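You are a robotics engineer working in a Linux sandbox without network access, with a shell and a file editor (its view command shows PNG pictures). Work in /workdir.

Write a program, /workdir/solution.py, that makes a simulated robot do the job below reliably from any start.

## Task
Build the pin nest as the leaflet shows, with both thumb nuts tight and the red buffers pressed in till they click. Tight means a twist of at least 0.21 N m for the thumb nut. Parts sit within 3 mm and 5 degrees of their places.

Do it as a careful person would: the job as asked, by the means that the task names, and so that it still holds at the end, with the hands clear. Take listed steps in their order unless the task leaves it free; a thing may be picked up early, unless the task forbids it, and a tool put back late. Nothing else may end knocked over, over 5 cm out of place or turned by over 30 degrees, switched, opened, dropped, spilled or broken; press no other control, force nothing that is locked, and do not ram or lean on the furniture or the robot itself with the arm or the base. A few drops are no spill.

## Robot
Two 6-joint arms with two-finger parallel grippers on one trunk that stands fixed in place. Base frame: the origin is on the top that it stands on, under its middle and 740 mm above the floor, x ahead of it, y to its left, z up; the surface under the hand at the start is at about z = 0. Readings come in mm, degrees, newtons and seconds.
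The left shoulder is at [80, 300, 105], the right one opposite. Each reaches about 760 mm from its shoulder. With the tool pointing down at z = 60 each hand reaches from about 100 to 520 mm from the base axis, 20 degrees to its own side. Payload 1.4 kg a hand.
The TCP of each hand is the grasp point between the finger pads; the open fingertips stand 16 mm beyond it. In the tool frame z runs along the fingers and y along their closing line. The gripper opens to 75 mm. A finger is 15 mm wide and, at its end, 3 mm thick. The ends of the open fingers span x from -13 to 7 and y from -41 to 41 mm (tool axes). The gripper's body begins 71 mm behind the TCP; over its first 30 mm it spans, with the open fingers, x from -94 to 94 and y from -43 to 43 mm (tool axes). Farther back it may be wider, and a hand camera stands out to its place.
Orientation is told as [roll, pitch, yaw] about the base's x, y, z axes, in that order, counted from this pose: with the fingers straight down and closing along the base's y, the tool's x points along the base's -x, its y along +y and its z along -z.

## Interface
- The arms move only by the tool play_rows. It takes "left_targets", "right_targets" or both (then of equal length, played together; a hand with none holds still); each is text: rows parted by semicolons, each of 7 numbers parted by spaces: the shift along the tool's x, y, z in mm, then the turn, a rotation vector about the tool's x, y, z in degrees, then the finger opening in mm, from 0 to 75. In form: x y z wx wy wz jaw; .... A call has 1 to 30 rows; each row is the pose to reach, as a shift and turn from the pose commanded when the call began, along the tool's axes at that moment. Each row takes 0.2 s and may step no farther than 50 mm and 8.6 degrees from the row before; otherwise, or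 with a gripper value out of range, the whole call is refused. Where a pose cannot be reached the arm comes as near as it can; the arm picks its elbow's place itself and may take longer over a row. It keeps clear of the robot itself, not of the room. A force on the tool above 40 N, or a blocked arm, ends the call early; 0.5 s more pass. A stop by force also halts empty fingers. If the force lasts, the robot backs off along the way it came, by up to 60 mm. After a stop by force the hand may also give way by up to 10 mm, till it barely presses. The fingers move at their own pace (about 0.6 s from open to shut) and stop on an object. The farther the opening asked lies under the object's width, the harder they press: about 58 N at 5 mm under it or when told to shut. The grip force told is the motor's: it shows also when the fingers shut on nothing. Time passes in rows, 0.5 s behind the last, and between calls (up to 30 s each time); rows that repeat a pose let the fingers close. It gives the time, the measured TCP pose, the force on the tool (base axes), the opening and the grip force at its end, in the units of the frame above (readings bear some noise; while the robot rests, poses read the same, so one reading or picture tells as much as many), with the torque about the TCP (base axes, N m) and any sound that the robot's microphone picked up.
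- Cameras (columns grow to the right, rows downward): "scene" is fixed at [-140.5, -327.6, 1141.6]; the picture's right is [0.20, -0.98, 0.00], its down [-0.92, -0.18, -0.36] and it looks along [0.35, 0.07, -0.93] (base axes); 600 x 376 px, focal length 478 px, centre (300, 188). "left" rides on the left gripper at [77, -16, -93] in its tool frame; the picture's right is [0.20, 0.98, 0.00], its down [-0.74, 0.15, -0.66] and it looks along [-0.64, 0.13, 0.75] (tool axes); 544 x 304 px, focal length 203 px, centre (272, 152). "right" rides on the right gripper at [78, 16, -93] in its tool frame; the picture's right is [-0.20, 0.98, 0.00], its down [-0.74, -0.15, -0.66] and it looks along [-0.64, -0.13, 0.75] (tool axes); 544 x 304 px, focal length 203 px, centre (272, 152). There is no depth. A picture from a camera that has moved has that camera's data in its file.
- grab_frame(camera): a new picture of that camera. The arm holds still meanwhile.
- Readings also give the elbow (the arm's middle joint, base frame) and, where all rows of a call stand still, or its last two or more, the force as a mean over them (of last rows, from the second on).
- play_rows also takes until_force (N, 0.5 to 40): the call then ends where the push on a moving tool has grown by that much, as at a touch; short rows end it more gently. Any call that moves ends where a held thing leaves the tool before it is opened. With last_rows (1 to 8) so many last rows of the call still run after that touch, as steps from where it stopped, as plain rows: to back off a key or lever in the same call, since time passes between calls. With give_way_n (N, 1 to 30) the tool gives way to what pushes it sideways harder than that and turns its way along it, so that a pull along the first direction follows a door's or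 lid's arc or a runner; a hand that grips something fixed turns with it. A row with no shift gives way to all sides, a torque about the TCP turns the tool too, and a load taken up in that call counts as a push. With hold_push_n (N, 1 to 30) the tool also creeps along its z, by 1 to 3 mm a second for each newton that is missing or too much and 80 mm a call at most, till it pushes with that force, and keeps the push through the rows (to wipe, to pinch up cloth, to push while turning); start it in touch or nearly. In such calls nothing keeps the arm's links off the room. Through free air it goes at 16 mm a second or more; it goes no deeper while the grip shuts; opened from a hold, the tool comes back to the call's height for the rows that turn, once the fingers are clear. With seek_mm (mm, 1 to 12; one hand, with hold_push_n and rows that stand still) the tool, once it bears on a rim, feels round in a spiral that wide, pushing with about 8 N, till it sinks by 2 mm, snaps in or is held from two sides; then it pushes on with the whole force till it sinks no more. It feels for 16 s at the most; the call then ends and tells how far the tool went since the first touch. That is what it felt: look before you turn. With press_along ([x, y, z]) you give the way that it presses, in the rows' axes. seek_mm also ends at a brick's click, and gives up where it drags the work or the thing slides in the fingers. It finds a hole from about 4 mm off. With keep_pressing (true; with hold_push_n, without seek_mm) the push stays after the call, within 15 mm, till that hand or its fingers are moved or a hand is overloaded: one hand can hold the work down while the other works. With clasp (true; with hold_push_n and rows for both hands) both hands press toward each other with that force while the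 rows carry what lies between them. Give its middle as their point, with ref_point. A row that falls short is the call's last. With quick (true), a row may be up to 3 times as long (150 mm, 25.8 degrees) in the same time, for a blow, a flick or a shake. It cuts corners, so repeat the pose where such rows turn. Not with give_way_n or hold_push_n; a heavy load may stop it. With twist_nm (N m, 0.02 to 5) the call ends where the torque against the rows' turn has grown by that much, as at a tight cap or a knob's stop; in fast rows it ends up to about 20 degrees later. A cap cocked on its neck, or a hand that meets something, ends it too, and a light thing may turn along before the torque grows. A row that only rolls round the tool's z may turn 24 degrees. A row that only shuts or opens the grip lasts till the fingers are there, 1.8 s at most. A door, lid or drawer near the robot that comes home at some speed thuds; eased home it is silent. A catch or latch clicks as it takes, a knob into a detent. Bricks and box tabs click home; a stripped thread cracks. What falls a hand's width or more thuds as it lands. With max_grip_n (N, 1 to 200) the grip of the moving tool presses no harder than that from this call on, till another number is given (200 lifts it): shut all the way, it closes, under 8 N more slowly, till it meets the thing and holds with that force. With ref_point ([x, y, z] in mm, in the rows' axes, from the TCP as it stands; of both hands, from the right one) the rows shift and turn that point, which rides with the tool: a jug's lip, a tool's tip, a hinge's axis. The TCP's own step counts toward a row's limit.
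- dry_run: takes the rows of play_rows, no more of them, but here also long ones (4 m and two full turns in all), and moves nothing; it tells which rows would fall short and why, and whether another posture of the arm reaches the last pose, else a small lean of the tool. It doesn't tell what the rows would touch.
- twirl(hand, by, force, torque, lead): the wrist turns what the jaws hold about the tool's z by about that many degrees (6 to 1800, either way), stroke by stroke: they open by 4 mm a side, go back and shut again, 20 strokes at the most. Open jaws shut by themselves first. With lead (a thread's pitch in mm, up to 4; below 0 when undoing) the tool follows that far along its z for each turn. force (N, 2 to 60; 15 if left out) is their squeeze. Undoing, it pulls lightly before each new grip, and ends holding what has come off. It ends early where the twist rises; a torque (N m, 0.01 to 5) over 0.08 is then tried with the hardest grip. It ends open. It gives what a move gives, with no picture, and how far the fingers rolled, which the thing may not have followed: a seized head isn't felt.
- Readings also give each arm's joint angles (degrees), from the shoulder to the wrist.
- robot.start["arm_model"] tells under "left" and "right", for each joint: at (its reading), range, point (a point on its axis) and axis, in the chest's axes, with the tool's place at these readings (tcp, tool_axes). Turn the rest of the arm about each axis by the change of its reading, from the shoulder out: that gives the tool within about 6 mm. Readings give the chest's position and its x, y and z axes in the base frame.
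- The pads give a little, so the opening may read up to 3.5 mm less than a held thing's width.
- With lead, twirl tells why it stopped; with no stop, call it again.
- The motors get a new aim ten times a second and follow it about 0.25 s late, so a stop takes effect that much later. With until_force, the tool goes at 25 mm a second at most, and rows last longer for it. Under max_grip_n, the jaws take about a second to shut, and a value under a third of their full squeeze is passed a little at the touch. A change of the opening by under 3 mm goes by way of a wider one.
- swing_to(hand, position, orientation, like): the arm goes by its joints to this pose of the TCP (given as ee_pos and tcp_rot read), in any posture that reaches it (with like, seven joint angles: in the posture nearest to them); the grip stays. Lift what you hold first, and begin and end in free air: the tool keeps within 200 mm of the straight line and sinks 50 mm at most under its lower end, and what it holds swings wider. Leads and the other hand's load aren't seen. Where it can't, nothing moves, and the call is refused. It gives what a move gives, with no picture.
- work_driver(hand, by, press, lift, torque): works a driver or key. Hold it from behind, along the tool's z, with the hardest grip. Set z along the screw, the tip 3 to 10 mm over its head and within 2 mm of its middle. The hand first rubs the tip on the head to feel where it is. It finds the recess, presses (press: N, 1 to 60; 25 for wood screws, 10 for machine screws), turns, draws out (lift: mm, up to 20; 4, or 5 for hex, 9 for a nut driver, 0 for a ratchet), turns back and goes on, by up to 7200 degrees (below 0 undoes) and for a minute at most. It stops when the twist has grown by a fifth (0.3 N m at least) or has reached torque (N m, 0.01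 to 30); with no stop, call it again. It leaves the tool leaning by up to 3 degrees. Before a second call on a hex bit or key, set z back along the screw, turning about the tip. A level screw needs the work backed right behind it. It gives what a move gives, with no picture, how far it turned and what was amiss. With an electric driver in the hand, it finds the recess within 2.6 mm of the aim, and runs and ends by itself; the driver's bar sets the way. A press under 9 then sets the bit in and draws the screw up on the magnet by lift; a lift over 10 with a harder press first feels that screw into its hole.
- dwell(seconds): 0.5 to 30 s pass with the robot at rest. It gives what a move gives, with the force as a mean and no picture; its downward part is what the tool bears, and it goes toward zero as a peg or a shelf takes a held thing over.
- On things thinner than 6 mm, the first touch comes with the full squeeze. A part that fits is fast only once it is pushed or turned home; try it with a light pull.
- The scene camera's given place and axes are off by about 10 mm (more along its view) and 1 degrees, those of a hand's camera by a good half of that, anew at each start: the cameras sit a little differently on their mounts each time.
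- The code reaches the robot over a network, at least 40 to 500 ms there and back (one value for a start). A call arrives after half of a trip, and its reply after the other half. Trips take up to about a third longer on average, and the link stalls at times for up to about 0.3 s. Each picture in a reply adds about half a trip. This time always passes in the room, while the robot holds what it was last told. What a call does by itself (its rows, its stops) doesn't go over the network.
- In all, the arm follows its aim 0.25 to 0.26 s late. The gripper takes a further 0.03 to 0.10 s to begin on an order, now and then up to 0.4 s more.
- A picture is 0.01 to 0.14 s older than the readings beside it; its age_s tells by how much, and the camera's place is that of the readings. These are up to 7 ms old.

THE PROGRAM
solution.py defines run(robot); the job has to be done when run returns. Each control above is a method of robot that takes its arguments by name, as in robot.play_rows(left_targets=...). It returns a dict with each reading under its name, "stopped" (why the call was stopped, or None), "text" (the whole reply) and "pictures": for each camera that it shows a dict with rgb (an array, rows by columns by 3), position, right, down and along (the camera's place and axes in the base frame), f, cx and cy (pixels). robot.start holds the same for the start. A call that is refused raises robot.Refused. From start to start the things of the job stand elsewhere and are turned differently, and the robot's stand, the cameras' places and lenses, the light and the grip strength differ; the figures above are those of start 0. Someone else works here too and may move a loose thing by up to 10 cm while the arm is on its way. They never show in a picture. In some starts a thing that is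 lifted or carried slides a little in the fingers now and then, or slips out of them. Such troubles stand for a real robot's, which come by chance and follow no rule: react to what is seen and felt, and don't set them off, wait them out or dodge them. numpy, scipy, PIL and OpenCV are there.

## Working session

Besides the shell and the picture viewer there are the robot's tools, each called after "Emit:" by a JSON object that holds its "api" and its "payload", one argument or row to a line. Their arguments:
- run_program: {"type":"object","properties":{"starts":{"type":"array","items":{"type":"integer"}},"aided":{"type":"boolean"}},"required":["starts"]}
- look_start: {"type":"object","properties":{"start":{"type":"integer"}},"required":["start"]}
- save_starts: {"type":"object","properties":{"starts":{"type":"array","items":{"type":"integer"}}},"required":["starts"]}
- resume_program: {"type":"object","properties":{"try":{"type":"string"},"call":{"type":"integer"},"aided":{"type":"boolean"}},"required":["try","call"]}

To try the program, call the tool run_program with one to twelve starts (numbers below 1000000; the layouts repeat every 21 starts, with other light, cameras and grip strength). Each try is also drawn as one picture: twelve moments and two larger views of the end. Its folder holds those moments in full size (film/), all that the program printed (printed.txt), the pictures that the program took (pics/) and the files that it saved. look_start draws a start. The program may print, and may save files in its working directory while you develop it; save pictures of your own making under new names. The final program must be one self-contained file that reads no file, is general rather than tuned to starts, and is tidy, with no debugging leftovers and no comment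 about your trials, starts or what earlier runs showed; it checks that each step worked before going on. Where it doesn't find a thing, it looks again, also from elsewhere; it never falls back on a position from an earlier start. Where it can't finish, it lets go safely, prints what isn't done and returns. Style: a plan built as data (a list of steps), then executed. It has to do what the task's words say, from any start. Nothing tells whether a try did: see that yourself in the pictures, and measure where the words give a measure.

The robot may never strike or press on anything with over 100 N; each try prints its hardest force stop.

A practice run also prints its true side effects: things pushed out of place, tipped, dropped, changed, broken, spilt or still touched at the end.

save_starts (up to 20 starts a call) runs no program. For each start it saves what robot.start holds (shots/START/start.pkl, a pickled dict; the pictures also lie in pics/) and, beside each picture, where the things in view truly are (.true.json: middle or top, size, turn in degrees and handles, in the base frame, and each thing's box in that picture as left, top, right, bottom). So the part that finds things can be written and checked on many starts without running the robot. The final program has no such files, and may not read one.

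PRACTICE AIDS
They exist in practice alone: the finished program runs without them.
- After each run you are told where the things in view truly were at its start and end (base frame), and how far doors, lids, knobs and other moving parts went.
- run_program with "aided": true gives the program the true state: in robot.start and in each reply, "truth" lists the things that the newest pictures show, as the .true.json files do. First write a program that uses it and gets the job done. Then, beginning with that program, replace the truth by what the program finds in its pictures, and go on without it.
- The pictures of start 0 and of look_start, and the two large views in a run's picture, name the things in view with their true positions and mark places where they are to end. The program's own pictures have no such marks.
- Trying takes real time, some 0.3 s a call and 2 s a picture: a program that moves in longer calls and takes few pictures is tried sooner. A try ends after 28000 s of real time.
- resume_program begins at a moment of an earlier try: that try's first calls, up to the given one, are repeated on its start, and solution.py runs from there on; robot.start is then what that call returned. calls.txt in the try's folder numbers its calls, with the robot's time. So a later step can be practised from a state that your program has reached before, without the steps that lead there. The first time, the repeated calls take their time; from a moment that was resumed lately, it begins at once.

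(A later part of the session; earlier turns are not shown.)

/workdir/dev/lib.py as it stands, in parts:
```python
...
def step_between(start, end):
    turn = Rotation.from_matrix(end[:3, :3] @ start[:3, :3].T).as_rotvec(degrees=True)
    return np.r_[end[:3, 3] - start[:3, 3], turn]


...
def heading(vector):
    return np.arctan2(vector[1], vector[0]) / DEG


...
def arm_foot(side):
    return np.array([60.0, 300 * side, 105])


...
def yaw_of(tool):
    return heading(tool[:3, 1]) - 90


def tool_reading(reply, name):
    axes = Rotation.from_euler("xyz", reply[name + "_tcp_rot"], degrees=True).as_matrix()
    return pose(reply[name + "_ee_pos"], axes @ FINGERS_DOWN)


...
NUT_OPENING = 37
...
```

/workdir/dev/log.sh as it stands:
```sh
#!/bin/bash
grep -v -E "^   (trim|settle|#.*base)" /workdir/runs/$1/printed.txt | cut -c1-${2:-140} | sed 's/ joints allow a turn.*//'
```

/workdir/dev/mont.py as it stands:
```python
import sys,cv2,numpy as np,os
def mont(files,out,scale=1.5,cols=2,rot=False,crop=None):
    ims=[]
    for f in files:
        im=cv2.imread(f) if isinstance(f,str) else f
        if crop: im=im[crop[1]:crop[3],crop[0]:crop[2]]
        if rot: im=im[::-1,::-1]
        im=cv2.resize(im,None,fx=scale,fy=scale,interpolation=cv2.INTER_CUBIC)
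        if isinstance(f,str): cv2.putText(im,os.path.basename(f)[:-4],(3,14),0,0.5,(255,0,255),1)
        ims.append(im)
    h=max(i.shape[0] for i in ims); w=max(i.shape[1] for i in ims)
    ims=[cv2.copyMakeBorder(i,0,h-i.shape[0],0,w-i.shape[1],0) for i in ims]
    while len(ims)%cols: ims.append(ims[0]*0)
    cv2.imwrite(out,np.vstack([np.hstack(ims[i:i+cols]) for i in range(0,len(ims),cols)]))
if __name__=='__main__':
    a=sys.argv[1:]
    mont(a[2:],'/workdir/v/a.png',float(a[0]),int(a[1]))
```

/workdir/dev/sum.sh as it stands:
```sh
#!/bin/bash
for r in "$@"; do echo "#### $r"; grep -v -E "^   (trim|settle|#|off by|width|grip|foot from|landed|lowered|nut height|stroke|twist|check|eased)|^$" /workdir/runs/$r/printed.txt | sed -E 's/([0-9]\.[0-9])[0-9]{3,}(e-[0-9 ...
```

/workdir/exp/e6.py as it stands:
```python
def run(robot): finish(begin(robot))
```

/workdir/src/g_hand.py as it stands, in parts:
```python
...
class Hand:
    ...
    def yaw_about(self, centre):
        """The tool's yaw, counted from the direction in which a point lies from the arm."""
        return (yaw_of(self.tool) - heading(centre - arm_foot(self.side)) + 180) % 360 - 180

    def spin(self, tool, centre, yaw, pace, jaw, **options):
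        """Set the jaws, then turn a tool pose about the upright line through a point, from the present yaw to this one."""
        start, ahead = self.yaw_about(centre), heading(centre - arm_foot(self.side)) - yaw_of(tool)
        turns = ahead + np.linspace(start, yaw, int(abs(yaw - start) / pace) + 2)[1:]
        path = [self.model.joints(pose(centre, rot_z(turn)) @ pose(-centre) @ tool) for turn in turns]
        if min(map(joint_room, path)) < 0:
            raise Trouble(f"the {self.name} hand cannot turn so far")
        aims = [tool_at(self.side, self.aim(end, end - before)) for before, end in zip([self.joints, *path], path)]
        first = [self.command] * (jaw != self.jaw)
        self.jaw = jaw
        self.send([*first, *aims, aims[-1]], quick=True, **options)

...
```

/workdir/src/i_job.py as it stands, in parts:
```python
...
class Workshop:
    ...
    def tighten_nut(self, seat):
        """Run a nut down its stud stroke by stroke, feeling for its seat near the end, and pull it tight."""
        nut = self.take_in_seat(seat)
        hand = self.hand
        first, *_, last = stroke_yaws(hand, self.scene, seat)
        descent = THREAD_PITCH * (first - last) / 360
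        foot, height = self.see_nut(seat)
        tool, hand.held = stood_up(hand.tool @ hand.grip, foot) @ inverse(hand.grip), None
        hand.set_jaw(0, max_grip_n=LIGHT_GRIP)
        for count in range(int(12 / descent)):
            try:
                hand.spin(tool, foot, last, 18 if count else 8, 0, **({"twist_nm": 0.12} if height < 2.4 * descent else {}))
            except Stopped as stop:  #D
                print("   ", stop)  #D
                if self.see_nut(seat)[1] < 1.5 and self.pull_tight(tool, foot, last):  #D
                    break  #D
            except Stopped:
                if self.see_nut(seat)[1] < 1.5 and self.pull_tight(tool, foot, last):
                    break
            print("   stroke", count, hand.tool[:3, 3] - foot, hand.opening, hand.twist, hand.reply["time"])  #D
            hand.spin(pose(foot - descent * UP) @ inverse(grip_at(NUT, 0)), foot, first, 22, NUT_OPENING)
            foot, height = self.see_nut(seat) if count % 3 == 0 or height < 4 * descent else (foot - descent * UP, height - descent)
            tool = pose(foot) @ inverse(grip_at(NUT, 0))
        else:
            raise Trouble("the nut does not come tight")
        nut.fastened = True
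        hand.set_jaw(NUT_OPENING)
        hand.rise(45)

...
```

```bash
cd /workdir && dev/log.sh 033_start1 110 | sed -E 's/([0-9]\.[0-9]{2})[0-9]{3,}/\1/g' | grep -v -E "^   #|^$" | sed -n '1,200p' | awk '/stroke/{n++; if(n%3) next} {print}' | head -90
```

```text
['thumb nut 1 on its stud', 'thumb nut 1 tight', 'thumb nut 2 on its stud', 'thumb nut 2 tight', 'buffer 1 in 
== thumb nut 1 on its stud  t 718.5 call 426 real 0
   chose 26.82 left [193.89 150.01   7.92] lean 0.16 tilt -1.04e-17 s
   off by [-0.17 -0.45  0.94]
   width 26.3 56.9
   grip [-1.2   0.49 21.22] -1.33
   foot from entry [ 2.02  2.27 35.09] [-0.09 -0.04]
   foot from entry [-0.05 -1.48  7.11] [0.38 0.42]
   landed [ 0.38  0.17 -2.01]
   foot from entry [ 0.42  0.48 -2.17] [ 0.91 -0.73]
== thumb nut 1 tight  t 748.0 call 443 real 45
   nut height 8.34 tcp off [-0.05 -0.62 20.64]
   nut height 7.89 tcp off [-1.27  0.04 20.64]
   stroke 2 [-0.86  0.53 20.25] 27.3 0.08 768.6
   nut height 6.34 tcp off [-0.89  0.2  19.59]
   stroke 5 [-1.3   1.01 19.7 ] 26.9 0.08 789.8
   nut height 4.36 tcp off [-0.31 -1.14 22.32]
   stroke 8 [-0.66  0.48 21.24] 26.9 0.08 811.0
   nut height 2.69 tcp off [ 0.07 -0.51 22.05]
   stroke 11 [-0.18  0.43 21.49] 26.9 0.1 831.7
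   nut height 1.69 tcp off [-0.44 -0.43 20.4 ]
thumb nut 1 tight: the robot refused a move: row 2 steps farther than a row can; nothing moved
== thumb nut 1 tight upset t 838.5 call 475 real 290
   check buffer [461.98  29.57  14.34] 2 0.77 [ 1.15 -0.81 -1.44]
   check nut [307.89   5.2   46.87] 3 0.74 [ 0.46 -0.39 -3.06]
   searched [307.93   5.57  60.7 ] 3 missing {}
== thumb nut 1 tight  t 856.7 call 486 real 307
   off by [-0.1   0.66 -0.84]
   width 26.9 56.6
   grip [-1.79  0.17 19.28] -1.63
   nut height 1.06 tcp off [-1.08 -0.91 19.38]
    stopped in row 9 (left hand): the torque grew by the amount asked; the commanded pose is now the measured 
   nut height 0.71 tcp off [ 1.99 -1.75 20.24]
   twist 16 0.3 -2.45 
   twist 13 0.37 -2.67 
   twist 9 0.41 -2.83 
   twist 6 0.54 -3.3 
== thumb nut 2 on its stud  t 887.8 call 511 real 371
   chose 126.00 right [ 225.61 -348.27    8.72] lean 0.05 tilt -3.69
   off by [-0.85 -0.95 -0.78]
   width 26.2 57.3
   grip [ 0.43 -0.37 19.81] -2.64
   relay 0 43.98 [130.43 -23.51  19.75]
   chose 22.42 left [128.1  -26.94   7.37] lean 0.04 tilt -2.40e-16 
   off by [ 0.02 -0.61  1.48]
   width 26.9 56.6
   grip [ 0.12  0.1  21.7 ] -0.18
   foot from entry [-0.72  2.79 31.96] [ 0.26 -0.93]
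   foot from entry [-0.51 -2.2   3.64] [0.57 0.7 ]
   landed [-0.09  0.05 -3.44]
   foot from entry [-0.4   0.62 -2.42] [ 1.38 -0.33]
== thumb nut 2 tight  t 958.1 call 553 real 479
   nut height 7.72 tcp off [ 1.01 -0.44 21.64]
   nut height 7.62 tcp off [-0.09 -2.19 20.53]
   stroke 1 [ 0.09  2.41 19.62] 26.9 0.1 972.2
   nut height 5.5 tcp off [ 0.88 -1.58 22.42]
   stroke 4 [-0.33  1.68 20.75] 26.9 0.04 992.8
   nut height 3.7 tcp off [-0.61 -1.63 21.88]
   stroke 7 [-0.7   1.42 20.69] 26.9 0.05 1013.3
   nut height 1.75 tcp off [ 0.49 -1.89 22.18]
   stroke 10 [-0.1   0.75 20.82] 26.9 0.04 1034.3
   nut height 1.12 tcp off [-0.98 -1.74 22.16]
   nut height 0.93 tcp off [-0.59 -1.93 21.89]
    stopped in row 4 (left hand): the torque grew by the amount asked; the commanded pose is now the measured 
   nut height 0.74 tcp off [-1.56 -3.5  20.39]
   twist 78 0.16 -1.41 
   twist 75 0.18 -1.5 
   twist 71 0.22 -1.88 
   twist 68 0.23 -1.8 
   twist 64 0.25 -2.0 
   twist 61 0.29 -1.67 
   twist 57 0.35 -1.74 
   twist 54 0.33 -2.22 
   twist 50 0.39 -2.24 
   twist 47 0.41 -2.35 
   twist 43 0.42 -2.99 
   twist 40 0.47 -3.05 
   twist 36 0.51 -3.26 
== buffer 1 in its hole  t 1068.0 call 606 real 839
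   chose 22.66 left [ 83.51 -95.8   14.59] lean 0.07 tilt 6.72e-18 spi
   off by [ 0.1  -1.4  -0.66]
   width 16.4 56.9
   grip [-0.32  0.13 30.19] -0.77
   foot from entry [ 4.17  4.73 64.88] [ 0.25 -0.13]
   foot from entry [-2.24 -2.92  6.1 ] [2.29 0.2 ]
   HEARD snap call 622
   landed [-2.26  1.58 -8.85]
   foot from entry [ -1.68   0.11 -10.11] [ 1.04 -2.08]
== buffer 1 clicked home  t 1094.3 call 623 real 883
   lowered [-0.64 -0.47 -1.91] [1.4, -2.1, 13.4]  snap
```

```bash
cd /workdir && python3 - <<'E'
def sub(f,a,b):
    s=open(f).read();assert s.count(a)==1,(f,a,s.count(a));open(f,'w').write(s.replace(a,b))
sub('src/g_hand.py','''        start, ahead = self.yaw_about(centre), heading(centre - arm_foot(self.side)) - yaw_of(tool)
''','''        trailing = step_between(tool_reading(self.reply, self.name), self.command)[5]
        start, ahead = self.yaw_about(centre) + trailing, heading(centre - arm_foot(self.side)) - yaw_of(tool)
''')
sub('src/i_job.py','foot, first, 22, NUT_OPENING','foot, first, 21, NUT_OPENING')
E
grep -n "def spin" -A16 src/g_hand.py | head -20; python3 build.py exp/dbg.py exp/e6.py
```

```text
214:    def spin(self, tool, centre, yaw, pace, jaw, **options):
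215-        """Set the jaws, then turn a tool pose about the upright line through a point, from the present yaw to this one."""
216-        trailing = step_between(tool_reading(self.reply, self.name), self.command)[5]
217-        start, ahead = self.yaw_about(centre) + trailing, heading(centre - arm_foot(self.side)) - yaw_of(tool)
218-        turns = ahead + np.linspace(start, yaw, int(abs(yaw - start) / pace) + 2)[1:]
219-        path = [self.model.joints(pose(centre, rot_z(turn)) @ pose(-centre) @ tool) for turn in turns]
220-        if min(map(joint_room, path)) < 0:
221-            raise Trouble(f"the {self.name} hand cannot turn so far")
222-        aims = [tool_at(self.side, self.aim(end, end - before)) for before, end in zip([self.joints, *path], path)]
223-        first = [self.command] * (jaw != self.jaw)
224-        self.jaw = jaw
225-        self.send([*first, *aims, aims[-1]], quick=True, **options)
226-
227-    def set_jaw(self, opening, **options):
228-        self.jaw = opening
229-        self.send([self.command], **options)
230-
```

Emit:
{"api": "run_program", "payload": {
  "starts": [42,47]
}}

```text
start 42: the program ran to its end; ended at 1068 s after 611 calls; force stops 0; side effects: none; picture: runs/034_start42/film.png
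truly, at the start (base frame, mm): brass datum pin middle [163.0, 20.0, 35.0], turned -61.0 degrees; steel nest pin middle [462.0, -312.0, 35.0], turned -5.0 degrees; steel nest pin middle [110.0, -142.0, 35.0], turned 127.0 degrees; steel nest pin middle [172.0, -214.0, 35.0], turned 73.0 degrees; steel nest pin middle [431.0, -149.0, 35.0], turned 172.0 degrees; steel nest pin middle [280.0, 107.0, 35.0], turned 86.0 degrees; steel nest pin middle [451.0, 29.0, 35.0], turned -103.0 degrees; keeper plate middle [413.0, -600.0, 20.0], turned -92.0 degrees; spacer sleeve middle [64.0, -455.0, 6.0], turned -99.0 degrees; spacer sleeve middle [176.0, -419.0, 6.0], turned 8.0 degrees; thumb nut middle [170.0, -349.0, 8.0], turned -1.0 degrees; push-in buffer middle [272.0, -695.0, 15.0], turned 123.0 degrees; thumb nut middle [138.0, -465.0, 8.0], turned 83.0 degrees; push-in buffer middle [58.0, -693.0, 15.0], turned 15.0 degrees; window cover middle [385.0, 330.0, 8.0], turned -90.0 degrees; white light module middle [350.0, 215.0, 15.0], turned -90.0 degrees
truly, at the end (base frame, mm): brass datum pin middle [310.0, -300.0, 41.0], turned -136.0 degrees; steel nest pin middle [346.0, -321.0, 41.0], turned -65.0 degrees; steel nest pin middle [310.0, -259.0, 41.0], turned 127.0 degrees; steel nest pin middle [274.0, -279.0, 41.0], turned 40.0 degrees; steel nest pin middle [346.0, -279.0, 41.0], turned 113.0 degrees; steel nest pin middle [310.0, -342.0, 41.0], turned 7.0 degrees; steel nest pin middle [274.0, -321.0, 41.0], turned -118.0 degrees; keeper plate middle [310.0, -300.0, 34.0], turned 90.0 degrees; thumb nut middle [310.0, -205.0, 46.0], turned 122.0 degrees; push-in buffer middle [263.0, -206.0, 23.0], turned 108.0 degrees; thumb nut middle [310.0, -395.0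, 45.0], turned 137.0 degrees; push-in buffer middle [263.0, -394.0, 23.0], turned 30.0 degrees; ring light housing middle [240.0, 330.0, 14.0], turned -90.0 degrees; nest base middle [310.0, -300.0, 24.0], turned -90.0 degrees; window cover middle [385.0, 330.0, 8.0], turned -90.0 degrees; red light module middle [300.0, 215.0, 15.0], turned -90.0 degrees
43 -3.25]

== buffer 1 clicked home  t 1013.3 call 574 real 1560
   #179 base score 0.91 seen 0.15 moved [ 0.03  1.69 -0.37  0.25 -0.05 -0.05]
   HEARD snap call 576
   lowered [-1.67 -3.21 -1.59] [0.7, -4.1, 14.1]  snap
   #180 base score 0.93 seen 0.18 moved [-0.64 -0.24  0.12 -0.03  0.01  0.08]
   #181 seated score 0.82 seen 0.93 moved [-0.17 -0.1   0.27  0.25 -0.7   0.  ]

== buffer 2 in its hole  t 1020.1 call 580 real 1580
   chose 25.728612697758535 right [ 268.06 -696.93   13.76] lean 0.02113757364769723 tilt -5.6796599538590906e-18 spin -0.019996338666008397
   #182 part score 0.74 seen 1.00 moved [ 2.03  0.59  0.72 -0.03  0.11  0.  ]
   settle [1.33 0.14 5.28] [ 0.25 -0.69  0.02  0.18  0.18 -0.43]
   settle [ 0.62 -2.58  5.12] [-0.04 -0.69  0.01 -0.4   0.18  0.07]
   settle [-1.21  0.37  2.81] [-0.04 -0.36  0.02  0.3   0.16  0.07]
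   #183 part score 0.73 seen 1.00 moved [-2.79 -0.2  -0.01  0.01  0.12  0.  ]
   trim [0.34 0.94] [-0.63  0.57 -0.73  0.72]
   trim [-0.21  0.09] [-0.68  0.45 -0.71  0.77]
   off by [ 0.47 -0.22 -1.69]
   width 16.5 58.3
   #184 held score 0.75 seen 0.45 moved [ 0.   -0.32  0.05  0.09  0.38  0.  ]
   grip [ 0.04 -0.66 29.53] -0.6186687285037181
   #185 held score 0.75 seen 0.45 moved [-0.15 -0.01 -0.02  0.04  0.45  0.01]
   #186 base score 0.81 seen 0.40 moved [-1.37 -1.96  0.31 -0.08  0.14 -0.04]
   foot from entry [ 3.39  1.61 67.42] [-0.51 -0.44]
   settle [ 0.83 -0.45  2.22] [ 0.04 -0.14 -0.43  0.48  0.29  0.16]
   #187 held score 0.75 seen 0.45 moved [-0.78  0.11  0.09  0.13  1.66  0.02]
   #188 base score 0.77 seen 0.30 moved [ 0.25 -2.01  0.29 -0.27  0.25 -0.19]
   foot from entry [-4.03  0.33  3.2 ] [ 1.94 -0.23]
   trim [-1.    0.51] [-0.82  0.4  -0.71  0.77]
   trim [ 0.18 -0.06] [-0.71  0.44 -0.72  0.73]
   trim [ 0.18 -0.06] [-0.67  0.56 -0.72  0.73]
   trim [ 0.2  -0.06] [-0.63  0.64 -0.72  0.73]
   landed [-2.59 -0.02 -9.29]
   #189 held score 0.70 seen 0.45 moved [ 0.71 -0.01  0.18  0.02 -1.76  0.01]
   #190 base score 0.78 seen 0.29 moved [-0.47 -1.96  0.73 -0.22  0.2  -0.13]
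   foot from entry [-1.05 -0.04 -9.67] [2.45 0.94]

== buffer 2 clicked home  t 1056.8 call 602 real 1645
   #191 base score 0.78 seen 0.29 moved [-0.56 -1.97  0.72 -0.22  0.2  -0.13]
   HEARD snap call 604
   lowered [ 0.74  0.66 -2.51] [3.0, 2.7, 8.9]  snap
   #192 base score 0.64 seen 0.34 moved [-0.48 -0.51  0.19 -0.2   0.18 -0.19]
   #193 seated score 0.90 seen 0.92 moved [-0.19  0.11  0.17 -0.23  0.03  0.  ]
LEFT [] real 1670

start 47: the program ran to its end; ended at 1317 s after 771 calls; force stops 0; side effects: none; picture: runs/034_start47/film.png
truly, at the start (base frame, mm): brass datum pin middle [295.0, 349.0, 35.0], turned 60.0 degrees; steel nest pin middle [271.0, 97.0, 35.0], turned 6.0 degrees; steel nest pin middle [376.0, 134.0, 35.0], turned 162.0 degrees; steel nest pin middle [396.0, 5.0, 35.0], turned -62.0 degrees; steel nest pin middle [92.0, 177.0, 35.0], turned -139.0 degrees; steel nest pin middle [380.0, -140.0, 35.0], turned -80.0 degrees; steel nest pin middle [126.0, -33.0, 35.0], turned -6.0 degrees; keeper plate middle [347.0, -304.0, 20.0], turned -87.0 degrees; spacer sleeve middle [141.0, 72.0, 6.0], turned 20.0 degrees; spacer sleeve middle [190.0, -191.0, 6.0], turned 25.0 degrees; thumb nut middle [185.0, -253.0, 8.0], turned -165.0 degrees; push-in buffer middle [157.0, -142.0, 15.0], turned -164.0 degrees; thumb nut middle [133.0, -193.0, 8.0], turned 149.0 degrees; push-in buffer middle [92.0, -83.0, 15.0], turned 138.0 degrees; plate rest middle [347.0, -304.0, 8.0], turned -87.0 degrees; red light module middle [300.0, 415.0, 15.0], turned -90.0 degrees
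truly, at the end (base frame, mm): brass datum pin middle [260.0, -50.0, 41.0], turned -16.0 degrees; steel nest pin middle [296.0, -71.0, 41.0], turned 131.0 degrees; steel nest pin middle [224.0, -30.0, 41.0], turned 147.0 degrees; steel nest pin middle [224.0, -71.0, 41.0], turned 117.0 degrees; steel nest pin middle [296.0, -29.0, 41.0], turned -109.0 degrees; steel nest pin middle [260.0, -9.0, 41.0], turned 9.0 degrees; keeper plate middle [260.0, -50.0, 34.0], turned -90.0 degrees; thumb nut middle [260.0, -145.0, 45.0], turned 97.0 degrees; push-in buffer middle [213.0, -144.0, 23.0], turned -165.0 degrees; thumb nut middle [260.0, 45.0, 46.0], turned -120.0 degrees; push-in buffer middle [213.0, 44.0, 24.0], turned -98.0 degrees; red light module middle [300.0, 415.0, 15.0], turned -90.0 degrees; white light module middle [250.0, 415.0, 15.0], turned -90.0 degrees; white light module middle [300.0, 465.0, 15.0], turned -90.0 degrees; red light module middle [200.0, 415.0, 15.0], turned -90.0 degrees; red light module middle [250.0, 465.0, 15.0], turned -90.0 degrees
4  0.56]
   trim [-0.71  0.05] [-1.25  0.83 -1.24  0.56]
   landed [-2.    2.8  -2.73]
   #265 held score 0.60 seen 0.43 moved [ 0.01 -0.06  0.08 -0.75 -0.67 -0.01]
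   #266 base score 0.82 seen 0.32 moved [ 1.5  -0.15 -1.78 -0.17  0.15  0.19]
   foot from entry [-1.22  2.77 -0.88] [-1.51  1.45]
   settle [0.63 0.65 7.51] [ 0.17 -0.44 -1.18  1.68  0.64  0.34]
   settle [0.15 0.78 6.1 ] [-0.06 -0.25 -1.06  1.55  0.17  0.34]
   settle [0.44 0.12 3.49] [-0.06  0.26 -1.08  1.26  0.05 -0.02]
   #267 held score 0.65 seen 0.48 moved [-0.38  0.42  0.34  1.32  0.92  0.04]
   #268 base score 0.85 seen 0.32 moved [ 1.42  1.26 -0.61 -0.04 -0.1   0.05]
   foot from entry [-0.04  0.63 -1.4 ] [ 0.92 -1.5 ]
   trim [-0.03 -0.07] [-0.83  1.28 -1.18  0.71]
   landed [-0.21 -0.53 -8.13]
   #269 held score 0.66 seen 0.48 moved [-0.49  0.62  0.08  1.49  0.83  0.03]
   #270 base score 0.79 seen 0.31 moved [ 2.72  2.01 -1.26  0.02 -0.07  0.14]
   foot from entry [-0.4   0.02 -7.19] [ 2.08 -3.31]

== buffer 2 clicked home  t 1267.6 call 736 real 2163
   #271 base score 0.80 seen 0.31 moved [ 2.53  1.47 -1.07  0.2   0.2   0.34]
   lowered [-1.86 -1.4  -1.49] [1.0, 0.2, 17.5] 
   lowered [-1.98 -1.61 -2.75] [-4.4, 1.6, 24.5] 
   lowered [-3.59  0.77 -4.72] [1.0, -1.5, 29.1] 
   #272 base score 0.85 seen 0.38 moved [ 0.3   0.04 -0.21 -0.04 -0.07  0.15]
   #273 seated score 0.81 seen 0.88 moved [0.2  0.14 0.36 0.59 0.15 0.  ]
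buffer 2 clicked home: the buffer has not clicked

== buffer 2 clicked home upset t 1280.7 call 744 real 2217
   check buffer [207.66  43.5   21.91] 3 0.76 [ 1.38  1.33 -0.81]
   searched [208.08  43.28  82.41] 3 missing {}

== buffer 2 clicked home  t 1296.1 call 755 real 2237
   #274 part score 0.82 seen 0.92 moved [-0.07  0.8  -0.13  0.08 -0.06  0.  ]
   settle [-0.66  2.13  0.21] [-0.03 -0.3   0.37  0.11  0.11 -0.03]
   #275 part score 0.79 seen 0.88 moved [ 1.01  0.55 -0.09  0.05 -0.01  0.02]
   trim [ 0.16 -0.01] [-0.83  1.28 -1.18  0.71]
   off by [ 0.2  -0.53 -0.29]
   HEARD snap call 761
   width 16.3 50.6
   #276 held score 0.70 seen 0.46 moved [ 0.82 -1.01 -0.04 -3.6  -2.12 -0.  ]
   grip [-1.16  0.25 30.75] -5.4021939329892605
   #277 base score 0.80 seen 0.32 moved [ 2.39  1.36 -0.73 -0.01 -0.01  0.27]
   HEARD pop call 764
   lowered [-1.3  -0.73  1.93] [-5.5, 10.3, 11.8]  snap pop
   #278 base score 0.87 seen 0.35 moved [ 0.25  1.65 -1.27  0.07  0.07  0.24]
   #279 seated score 0.87 seen 0.93 moved [0.19 0.04 1.84 0.29 0.22 0.  ]
LEFT [] real 2279
```

```bash
cd /workdir; ls runs | tail -2
```

```text
034_start42
034_start47
```

```bash
cd /workdir; for r in 034_start42 034_start47; do dev/sum.sh $r | grep -v -E "^base|^== .* t [0-9.]+ call [0-9]+ real [0-9]+$" | cut -c1-125 | sed 's/; the commanded pose.*//'; done; grep -c "foot from" runs/034*/printed.txt
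```

```text
#### 034_start42
   chose 13.4 right [156.48  19.57  36.65] lean 0.3 tilt -1.3 spin 0.2
   chose 14.8 right [ 103.71 -141.66   37.  ] lean 0.1 tilt -2.0 spin 0.0
   chose 17.0 right [ 424.51 -148.07   34.47] lean 0.1 tilt -5.3 spin 0.1
   chose 19.6 right [ 456.2  -311.25   34.81] lean 0.4 tilt 10.0 spin 0.0
   chose 26.3 right [ 165.85 -214.1    35.85] lean 0.2 tilt -10.0 spin -0.2
steel pin 4 in its hole: stopped in row 9 (right hand): the held thing left the tool
   searched [ 177.32 -217.19  132.57] 3 missing {}
   chose 24.2 right [272.7  107.45  34.96] lean 0.2 tilt -10.0 spin -0.2
   chose 32.6 right [443.2   29.63  35.22] lean 0.2 tilt 19.9 spin 0.0
steel pin 5 in its hole: the hand does not get to the steel pin
   searched [442.07  30.37  47.36] 3 missing {}
   chose 57.9 right [443.46  30.27  35.79] lean 0.2 tilt 20.0 spin -0.1
   chose 478.7 right [ 178.63 -263.2    14.35] lean 99.3 tilt 100.0 spin -1.6
steel pin 6 in its hole: stopped in row 8 (right hand): the held thing left the tool
   searched [ 184.07 -281.7   132.51] 2 missing {}
   chose 152.7 right [ 201.12 -292.     14.12] lean 100.2 tilt 76.0 spin 8.2
   swung to 6.3 lean 46.4 [ 3.65  0.07 48.7 ]
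   chose 28.0 right [ 169.93 -420.01    6.85] lean 0.0 tilt -2.2 spin 0.0
sleeve 2 on its stud: no sleeve is in sight and in reach
   searched [263.05 498.67   9.92] 3 missing {}
sleeve 2 on its stud: no sleeve is in sight and in reach
   searched [263.05 498.67   9.92] 3 missing {'sleeve': 1}
   swept; missing {'sleeve': 1}
   swept; missing {}
   chose 28.4 right [  58.5  -457.88    6.12] lean 0.0 tilt -7.3 spin -0.0
   chose 23.6 right [ 407.69 -599.01   19.99] lean 0.0 tilt 4.3 spin -0.0
   keeper from base [-2.16  1.52 87.58  0.39  0.75  0.56]
   keeper from base [ 0.65  0.82 67.66  0.1  -0.27  0.45]
   keeper from base [-0.25 -0.27 29.09 -0.3   0.08 -0.07]
   chose 22.7 right [ 132.7  -466.04    8.96] lean 0.1 tilt 4.3 spin 0.1
    stopped in row 4 (right hand): the torque grew by the amount asked
   chose 423.6 right [ 164.22 -349.15    8.7 ] lean 0.0 tilt -6.5 spin 0.0
    stopped in row 4 (right hand): the torque grew by the amount asked
   chose 21.5 right [  54.07 -695.66   14.52] lean 0.0 tilt -4.6 spin -0.0
   HEARD snap call 576
   chose 25.7 right [ 268.06 -696.93   13.76] lean 0.0 tilt -5.6 spin -0.0
   HEARD snap call 604
LEFT [] real 1670
#### 034_start47
   chose 17.9 left [292.1  348.44  36.1 ] lean 0.0 tilt 10.0 spin 0.0
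   chose 16.9 right [120.25 -32.42  36.49] lean 0.0 tilt -8.2 spin -0.0
   chose 19.4 right [ 373.91 -141.9    35.64] lean 0.2 tilt 10.0 spin 0.2
   chose 20.8 left [371.23 132.51  35.4 ] lean 0.2 tilt 10.0 spin -0.2
   chose 27.8 left [390.36   3.49  35.58] lean 0.2 tilt 20.0 spin -0.1
steel pin 4 in its hole: the base is not where it was
   relay 0 44.4 [129.23   1.33  43.62]
   searched [260.63 -88.89  51.78] 3 missing {}
   chose 23.2 right [129.5   -0.15  36.13] lean 0.2 tilt -7.9 spin -0.0
steel pin 4 in its hole: the steel pin is not where it was
   searched [126.96   1.77 100.93] 2 missing {}
   chose 26.8 left [266.3   96.17  35.43] lean 0.1 tilt 19.9 spin -0.0
steel pin 4 in its hole: the base is not where it was
   relay 0 53.2 [127.27 -26.27  41.29]
steel pin 4 in its hole: the left hand finds no clear way
   relay 0 45.8 [132.13 -22.87  41.29]
   searched [261.75 -88.9  111.26] 3 missing {}
   chose 28.5 left [131.39 -26.03  35.42] lean 0.1 tilt 20.0 spin -0.0
steel pin 4 in its hole: the base is not where it was
   relay 0 43.2 [129.35 -21.61  42.66]
   searched [260.64 -89.02  51.66] 3 missing {}
   chose 26.9 right [129.09 -22.39  35.57] lean 0.2 tilt 2.2 spin 0.0
   chose 36.9 left [ 87.7  177.29  35.96] lean 0.0 tilt -20.0 spin 0.0
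steel pin 5 in its hole: the steel pin does not sit in its place
   searched [215.57 -70.41  92.25] 3 missing {}
   chose -196.8 left [218.82 -70.67  43.96] lean 0.8 tilt -1.2 spin 0.2
   chose 107.4 left [101.55  61.77  15.6 ] lean 98.7 tilt 88.0 spin 11.7
steel pin 6 in its hole: the left hand finds no clear way
   relay 99 96.1 [130.07 -14.85  23.86]
   searched [107.9   48.43  25.18] 2 missing {}
   chose 67.9 left [135.01   0.95  16.07] lean 100.0 tilt 100.0 spin 3.5
   swung to -9.0 lean 30.5 [ 5.93 -0.44 42.24]
   chose 28.2 right [136.28  71.77   6.78] lean 0.1 tilt 3.8 spin -0.1
   chose 34.2 right [ 183.8  -191.71    6.9 ] lean 0.0 tilt 1.7 spin 0.0
   chose 16.9 right [ 340.02 -305.03   19.91] lean 0.0 tilt 1.0 spin 0.0
   keeper from base [-5.89  5.54 87.37  1.66  0.42  0.31]
   keeper from base [ 1.11 -1.24 67.32  0.35  0.09 -0.35]
   keeper from base [-0.62 -0.11 29.89 -0.48 -1.38  0.22]
   chose 138.1 right [ 177.73 -253.64    9.  ] lean 0.2 tilt -20.0 spin -0.2
   relay 0 39.1 [ 355.68 -196.31   19.51]
   chose 21.6 right [ 352.84 -201.98    7.27] lean 0.0 tilt 4.5 spin -0.0
    stopped in row 7 (right hand): the torque grew by the amount asked
   chose 140.1 right [ 126.42 -193.11    8.63] lean 0.1 tilt -20.0 spin -0.1
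   relay 0 46.7 [ 283.09 -497.38   18.  ]
   chose 24.0 right [ 275.94 -501.55    7.45] lean 0.0 tilt -6.0 spin -0.0
    stopped in row 6 (right hand): the torque grew by the amount asked
   chose 20.6 right [ 150.62 -142.14   14.56] lean 0.0 tilt 1.4 spin 0.0
   HEARD snap call 656
   chose 25.3 right [ 85.63 -82.12  14.72] lean 0.0 tilt -3.3 spin -0.0
buffer 2 in its hole: the buffer is not in the fingers as it was
   relay 0 36.1 [130.18  -0.51  31.16]
buffer 2 in its hole: the right hand finds no clear way
   relay 0 36.1 [130.01   0.54  31.16]
   searched [204.37  43.39 110.67] 3 missing {}
   chose 22.0 left [129.57  -1.59  13.85] lean 0.0 tilt 1.2 spin -0.0
buffer 2 clicked home: the buffer has not clicked
   searched [208.08  43.28  82.41] 3 missing {}
   HEARD snap call 761
   HEARD pop call 764
LEFT [] real 2279
runs/034_start42/printed.txt:39
runs/034_start47/printed.txt:56
```

View /workdir/runs/034_start47/film.png

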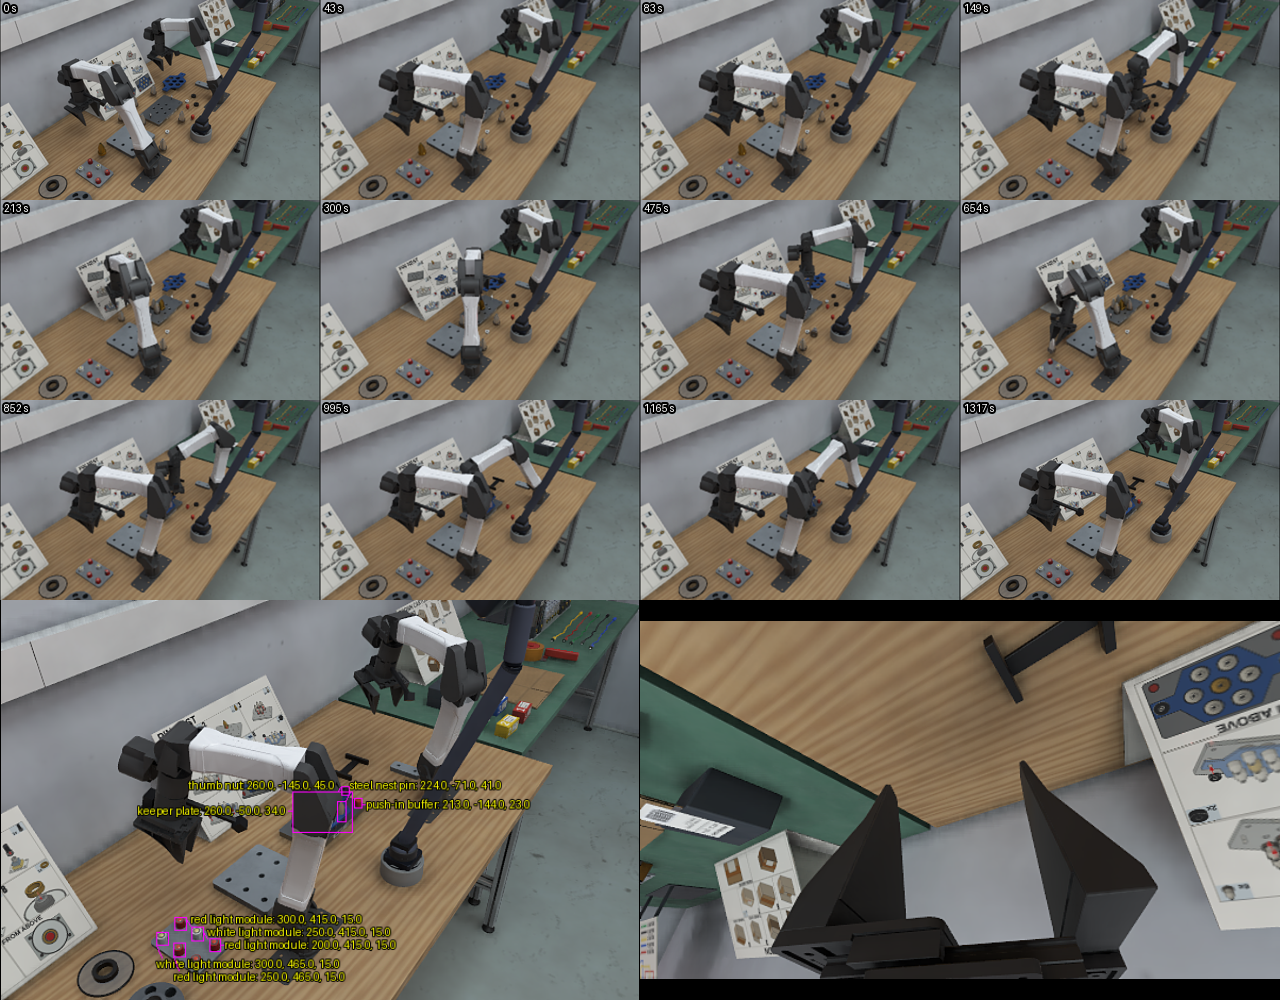

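```bash
cd /workdir; f() { grep -B$3 -m$4 "$2" runs/$1/printed.txt | sed -E 's/([0-9]\.[0-9]{2})[0-9]{3,}/\1/g' | cut -c1-125; echo; }; f 034_start42 "does not get" 8 1; f 034_start47 "base is not where" 3 3; f 034_start47 "does not sit" 12 1;  f 034_start47 "buffer is not in the f" 10 1; ls runs/034_start47/x*
```

```text
   #59 part score 0.72 seen 1.00 moved [ 1.1  -1.47  1.03  0.    0.08 -0.01]
   settle [1.02 1.46 8.28] [-0.05 -0.85 -0.23  0.03 -0.27 -0.16]
   settle [ 0.06 -1.86  4.9 ] [-0.05 -0.85  0.46  0.03  0.33 -0.16]
   settle [1.08 1.15 5.62] [-0.05 -0.5  -0.28  0.03 -0.2  -0.16]
   #60 part score 0.66 seen 1.00 moved [-0.85  2.13 -0.46  0.03 -0.05  0.05]
   trim [ 0.56 -0.73] [-0.84  0.7  -0.59  0.97]
   trim [-0.88  0.03] [-0.96  0.4  -0.57  0.98]
   off by [0.55 0.69 3.41]
steel pin 5 in its hole: the hand does not get to the steel pin

   landed [-1.5   1.41 -8.93]
   #52 held score 0.51 seen 0.76 moved [ 0.24  0.42  0.18  0.05 -0.21 -0.05]
   #53 base score 0.32 seen 0.22 moved [-3.05 -0.23 -1.18  0.02  0.06 -0.1 ]
steel pin 4 in its hole: the base is not where it was
--
   landed [ 1.12 -1.71 -0.68]
   #64 held score 0.49 seen 0.72 moved [-0.22 -0.35  0.46 -1.15  0.65  0.  ]
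   #65 base score 0.28 seen 0.20 moved [ 0.52  2.13 -0.95  0.33  0.11 -0.02]
steel pin 4 in its hole: the base is not where it was
--
   landed [-1.43 -0.06 -7.88]
   #75 held score 0.57 seen 0.75 moved [-0.06  1.55 -0.14  1.78 -0.16  0.2 ]
   #76 base score 0.31 seen 0.21 moved [-1.2   0.22 -2.72  0.1  -0.23 -0.63]
steel pin 4 in its hole: the base is not where it was

   foot from entry [-0.55 -1.33  6.7 ] [-0.08  0.38]
   trim [-0.07  0.2 ] [-0.74  0.86 -0.95  0.59]
   trim [-0.44  0.49] [-0.74  0.86 -0.91  0.71]
   trim [0.16 0.47] [-0.66  0.89 -0.86  0.84]
   trim [0.19 0.2 ] [-0.62  0.99 -0.82  0.95]
   landed [-1.27  2.31 -8.8 ]
   #97 held score 0.84 seen 0.58 moved [-0.29 -0.24  0.25 -0.28  0.42  0.1 ]
   #98 base score 0.84 seen 0.44 moved [ 3.31 -1.63 -1.59  0.23  0.07  0.2 ]
   foot from entry [ 0.3   0.04 -7.53] [-0.43 -1.58]
   lowered [-2.72  1.52  3.42] [-0.9, -6.5, 3.2] 
   #99 base score 0.83 seen 0.54 moved [ 0.71 -4.04 -0.93 -0.22 -0.26 -0.24]
   #100 seated score 0.83 seen 1.00 moved [ 0.32  0.53  3.87 -0.17  0.85 -0.  ]
steel pin 5 in its hole: the steel pin does not sit in its place

   foot from entry [ 0.56 -0.61 -2.26] [-0.93  2.15]
   settle [-0.99 -0.27 -1.19] [ 0.   -0.16  0.44 -0.41 -0.27  0.21]
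   #253 held score 0.56 seen 0.45 moved [ 0.9  -1.17 -0.11 -0.87 -2.36  0.04]
   #254 base score 0.93 seen 0.10 moved [-0.52  0.5   0.61  0.    0.06 -0.11]
   foot from entry [ 3.02 -0.03  5.24] [-2.6   1.19]
   trim [-0.05 -0.91] [-0.56  0.8  -0.58  1.22]
   trim [-0.13 -0.25] [-0.56  0.8  -0.75  1.15]
   trim [-0.05  0.05] [-0.56  0.8  -0.72  1.17]
   landed [-0.37 -1.46 -8.57]
   #255 held score 0.45 seen 0.47 moved [-0.53  0.59  0.23  0.42  1.18 -0.05]
buffer 2 in its hole: the buffer is not in the fingers as it was

runs/034_start47/x0165.pkl
runs/034_start47/x0185.pkl
runs/034_start47/x0210.pkl
runs/034_start47/x0211.pkl
runs/034_start47/x0248.pkl
runs/034_start47/x0308.pkl
runs/034_start47/x0359.pkl
runs/034_start47/x0682.pkl
runs/034_start47/x0683.pkl
runs/034_start47/x0744.pkl
```

```bash
cd /workdir/runs/034_start47; python3 /workdir/dev/mont.py 0.6 2 t053_base.jpg t052_held.jpg t255_held.jpg t254_base.jpg
```

```text
(no output)
```

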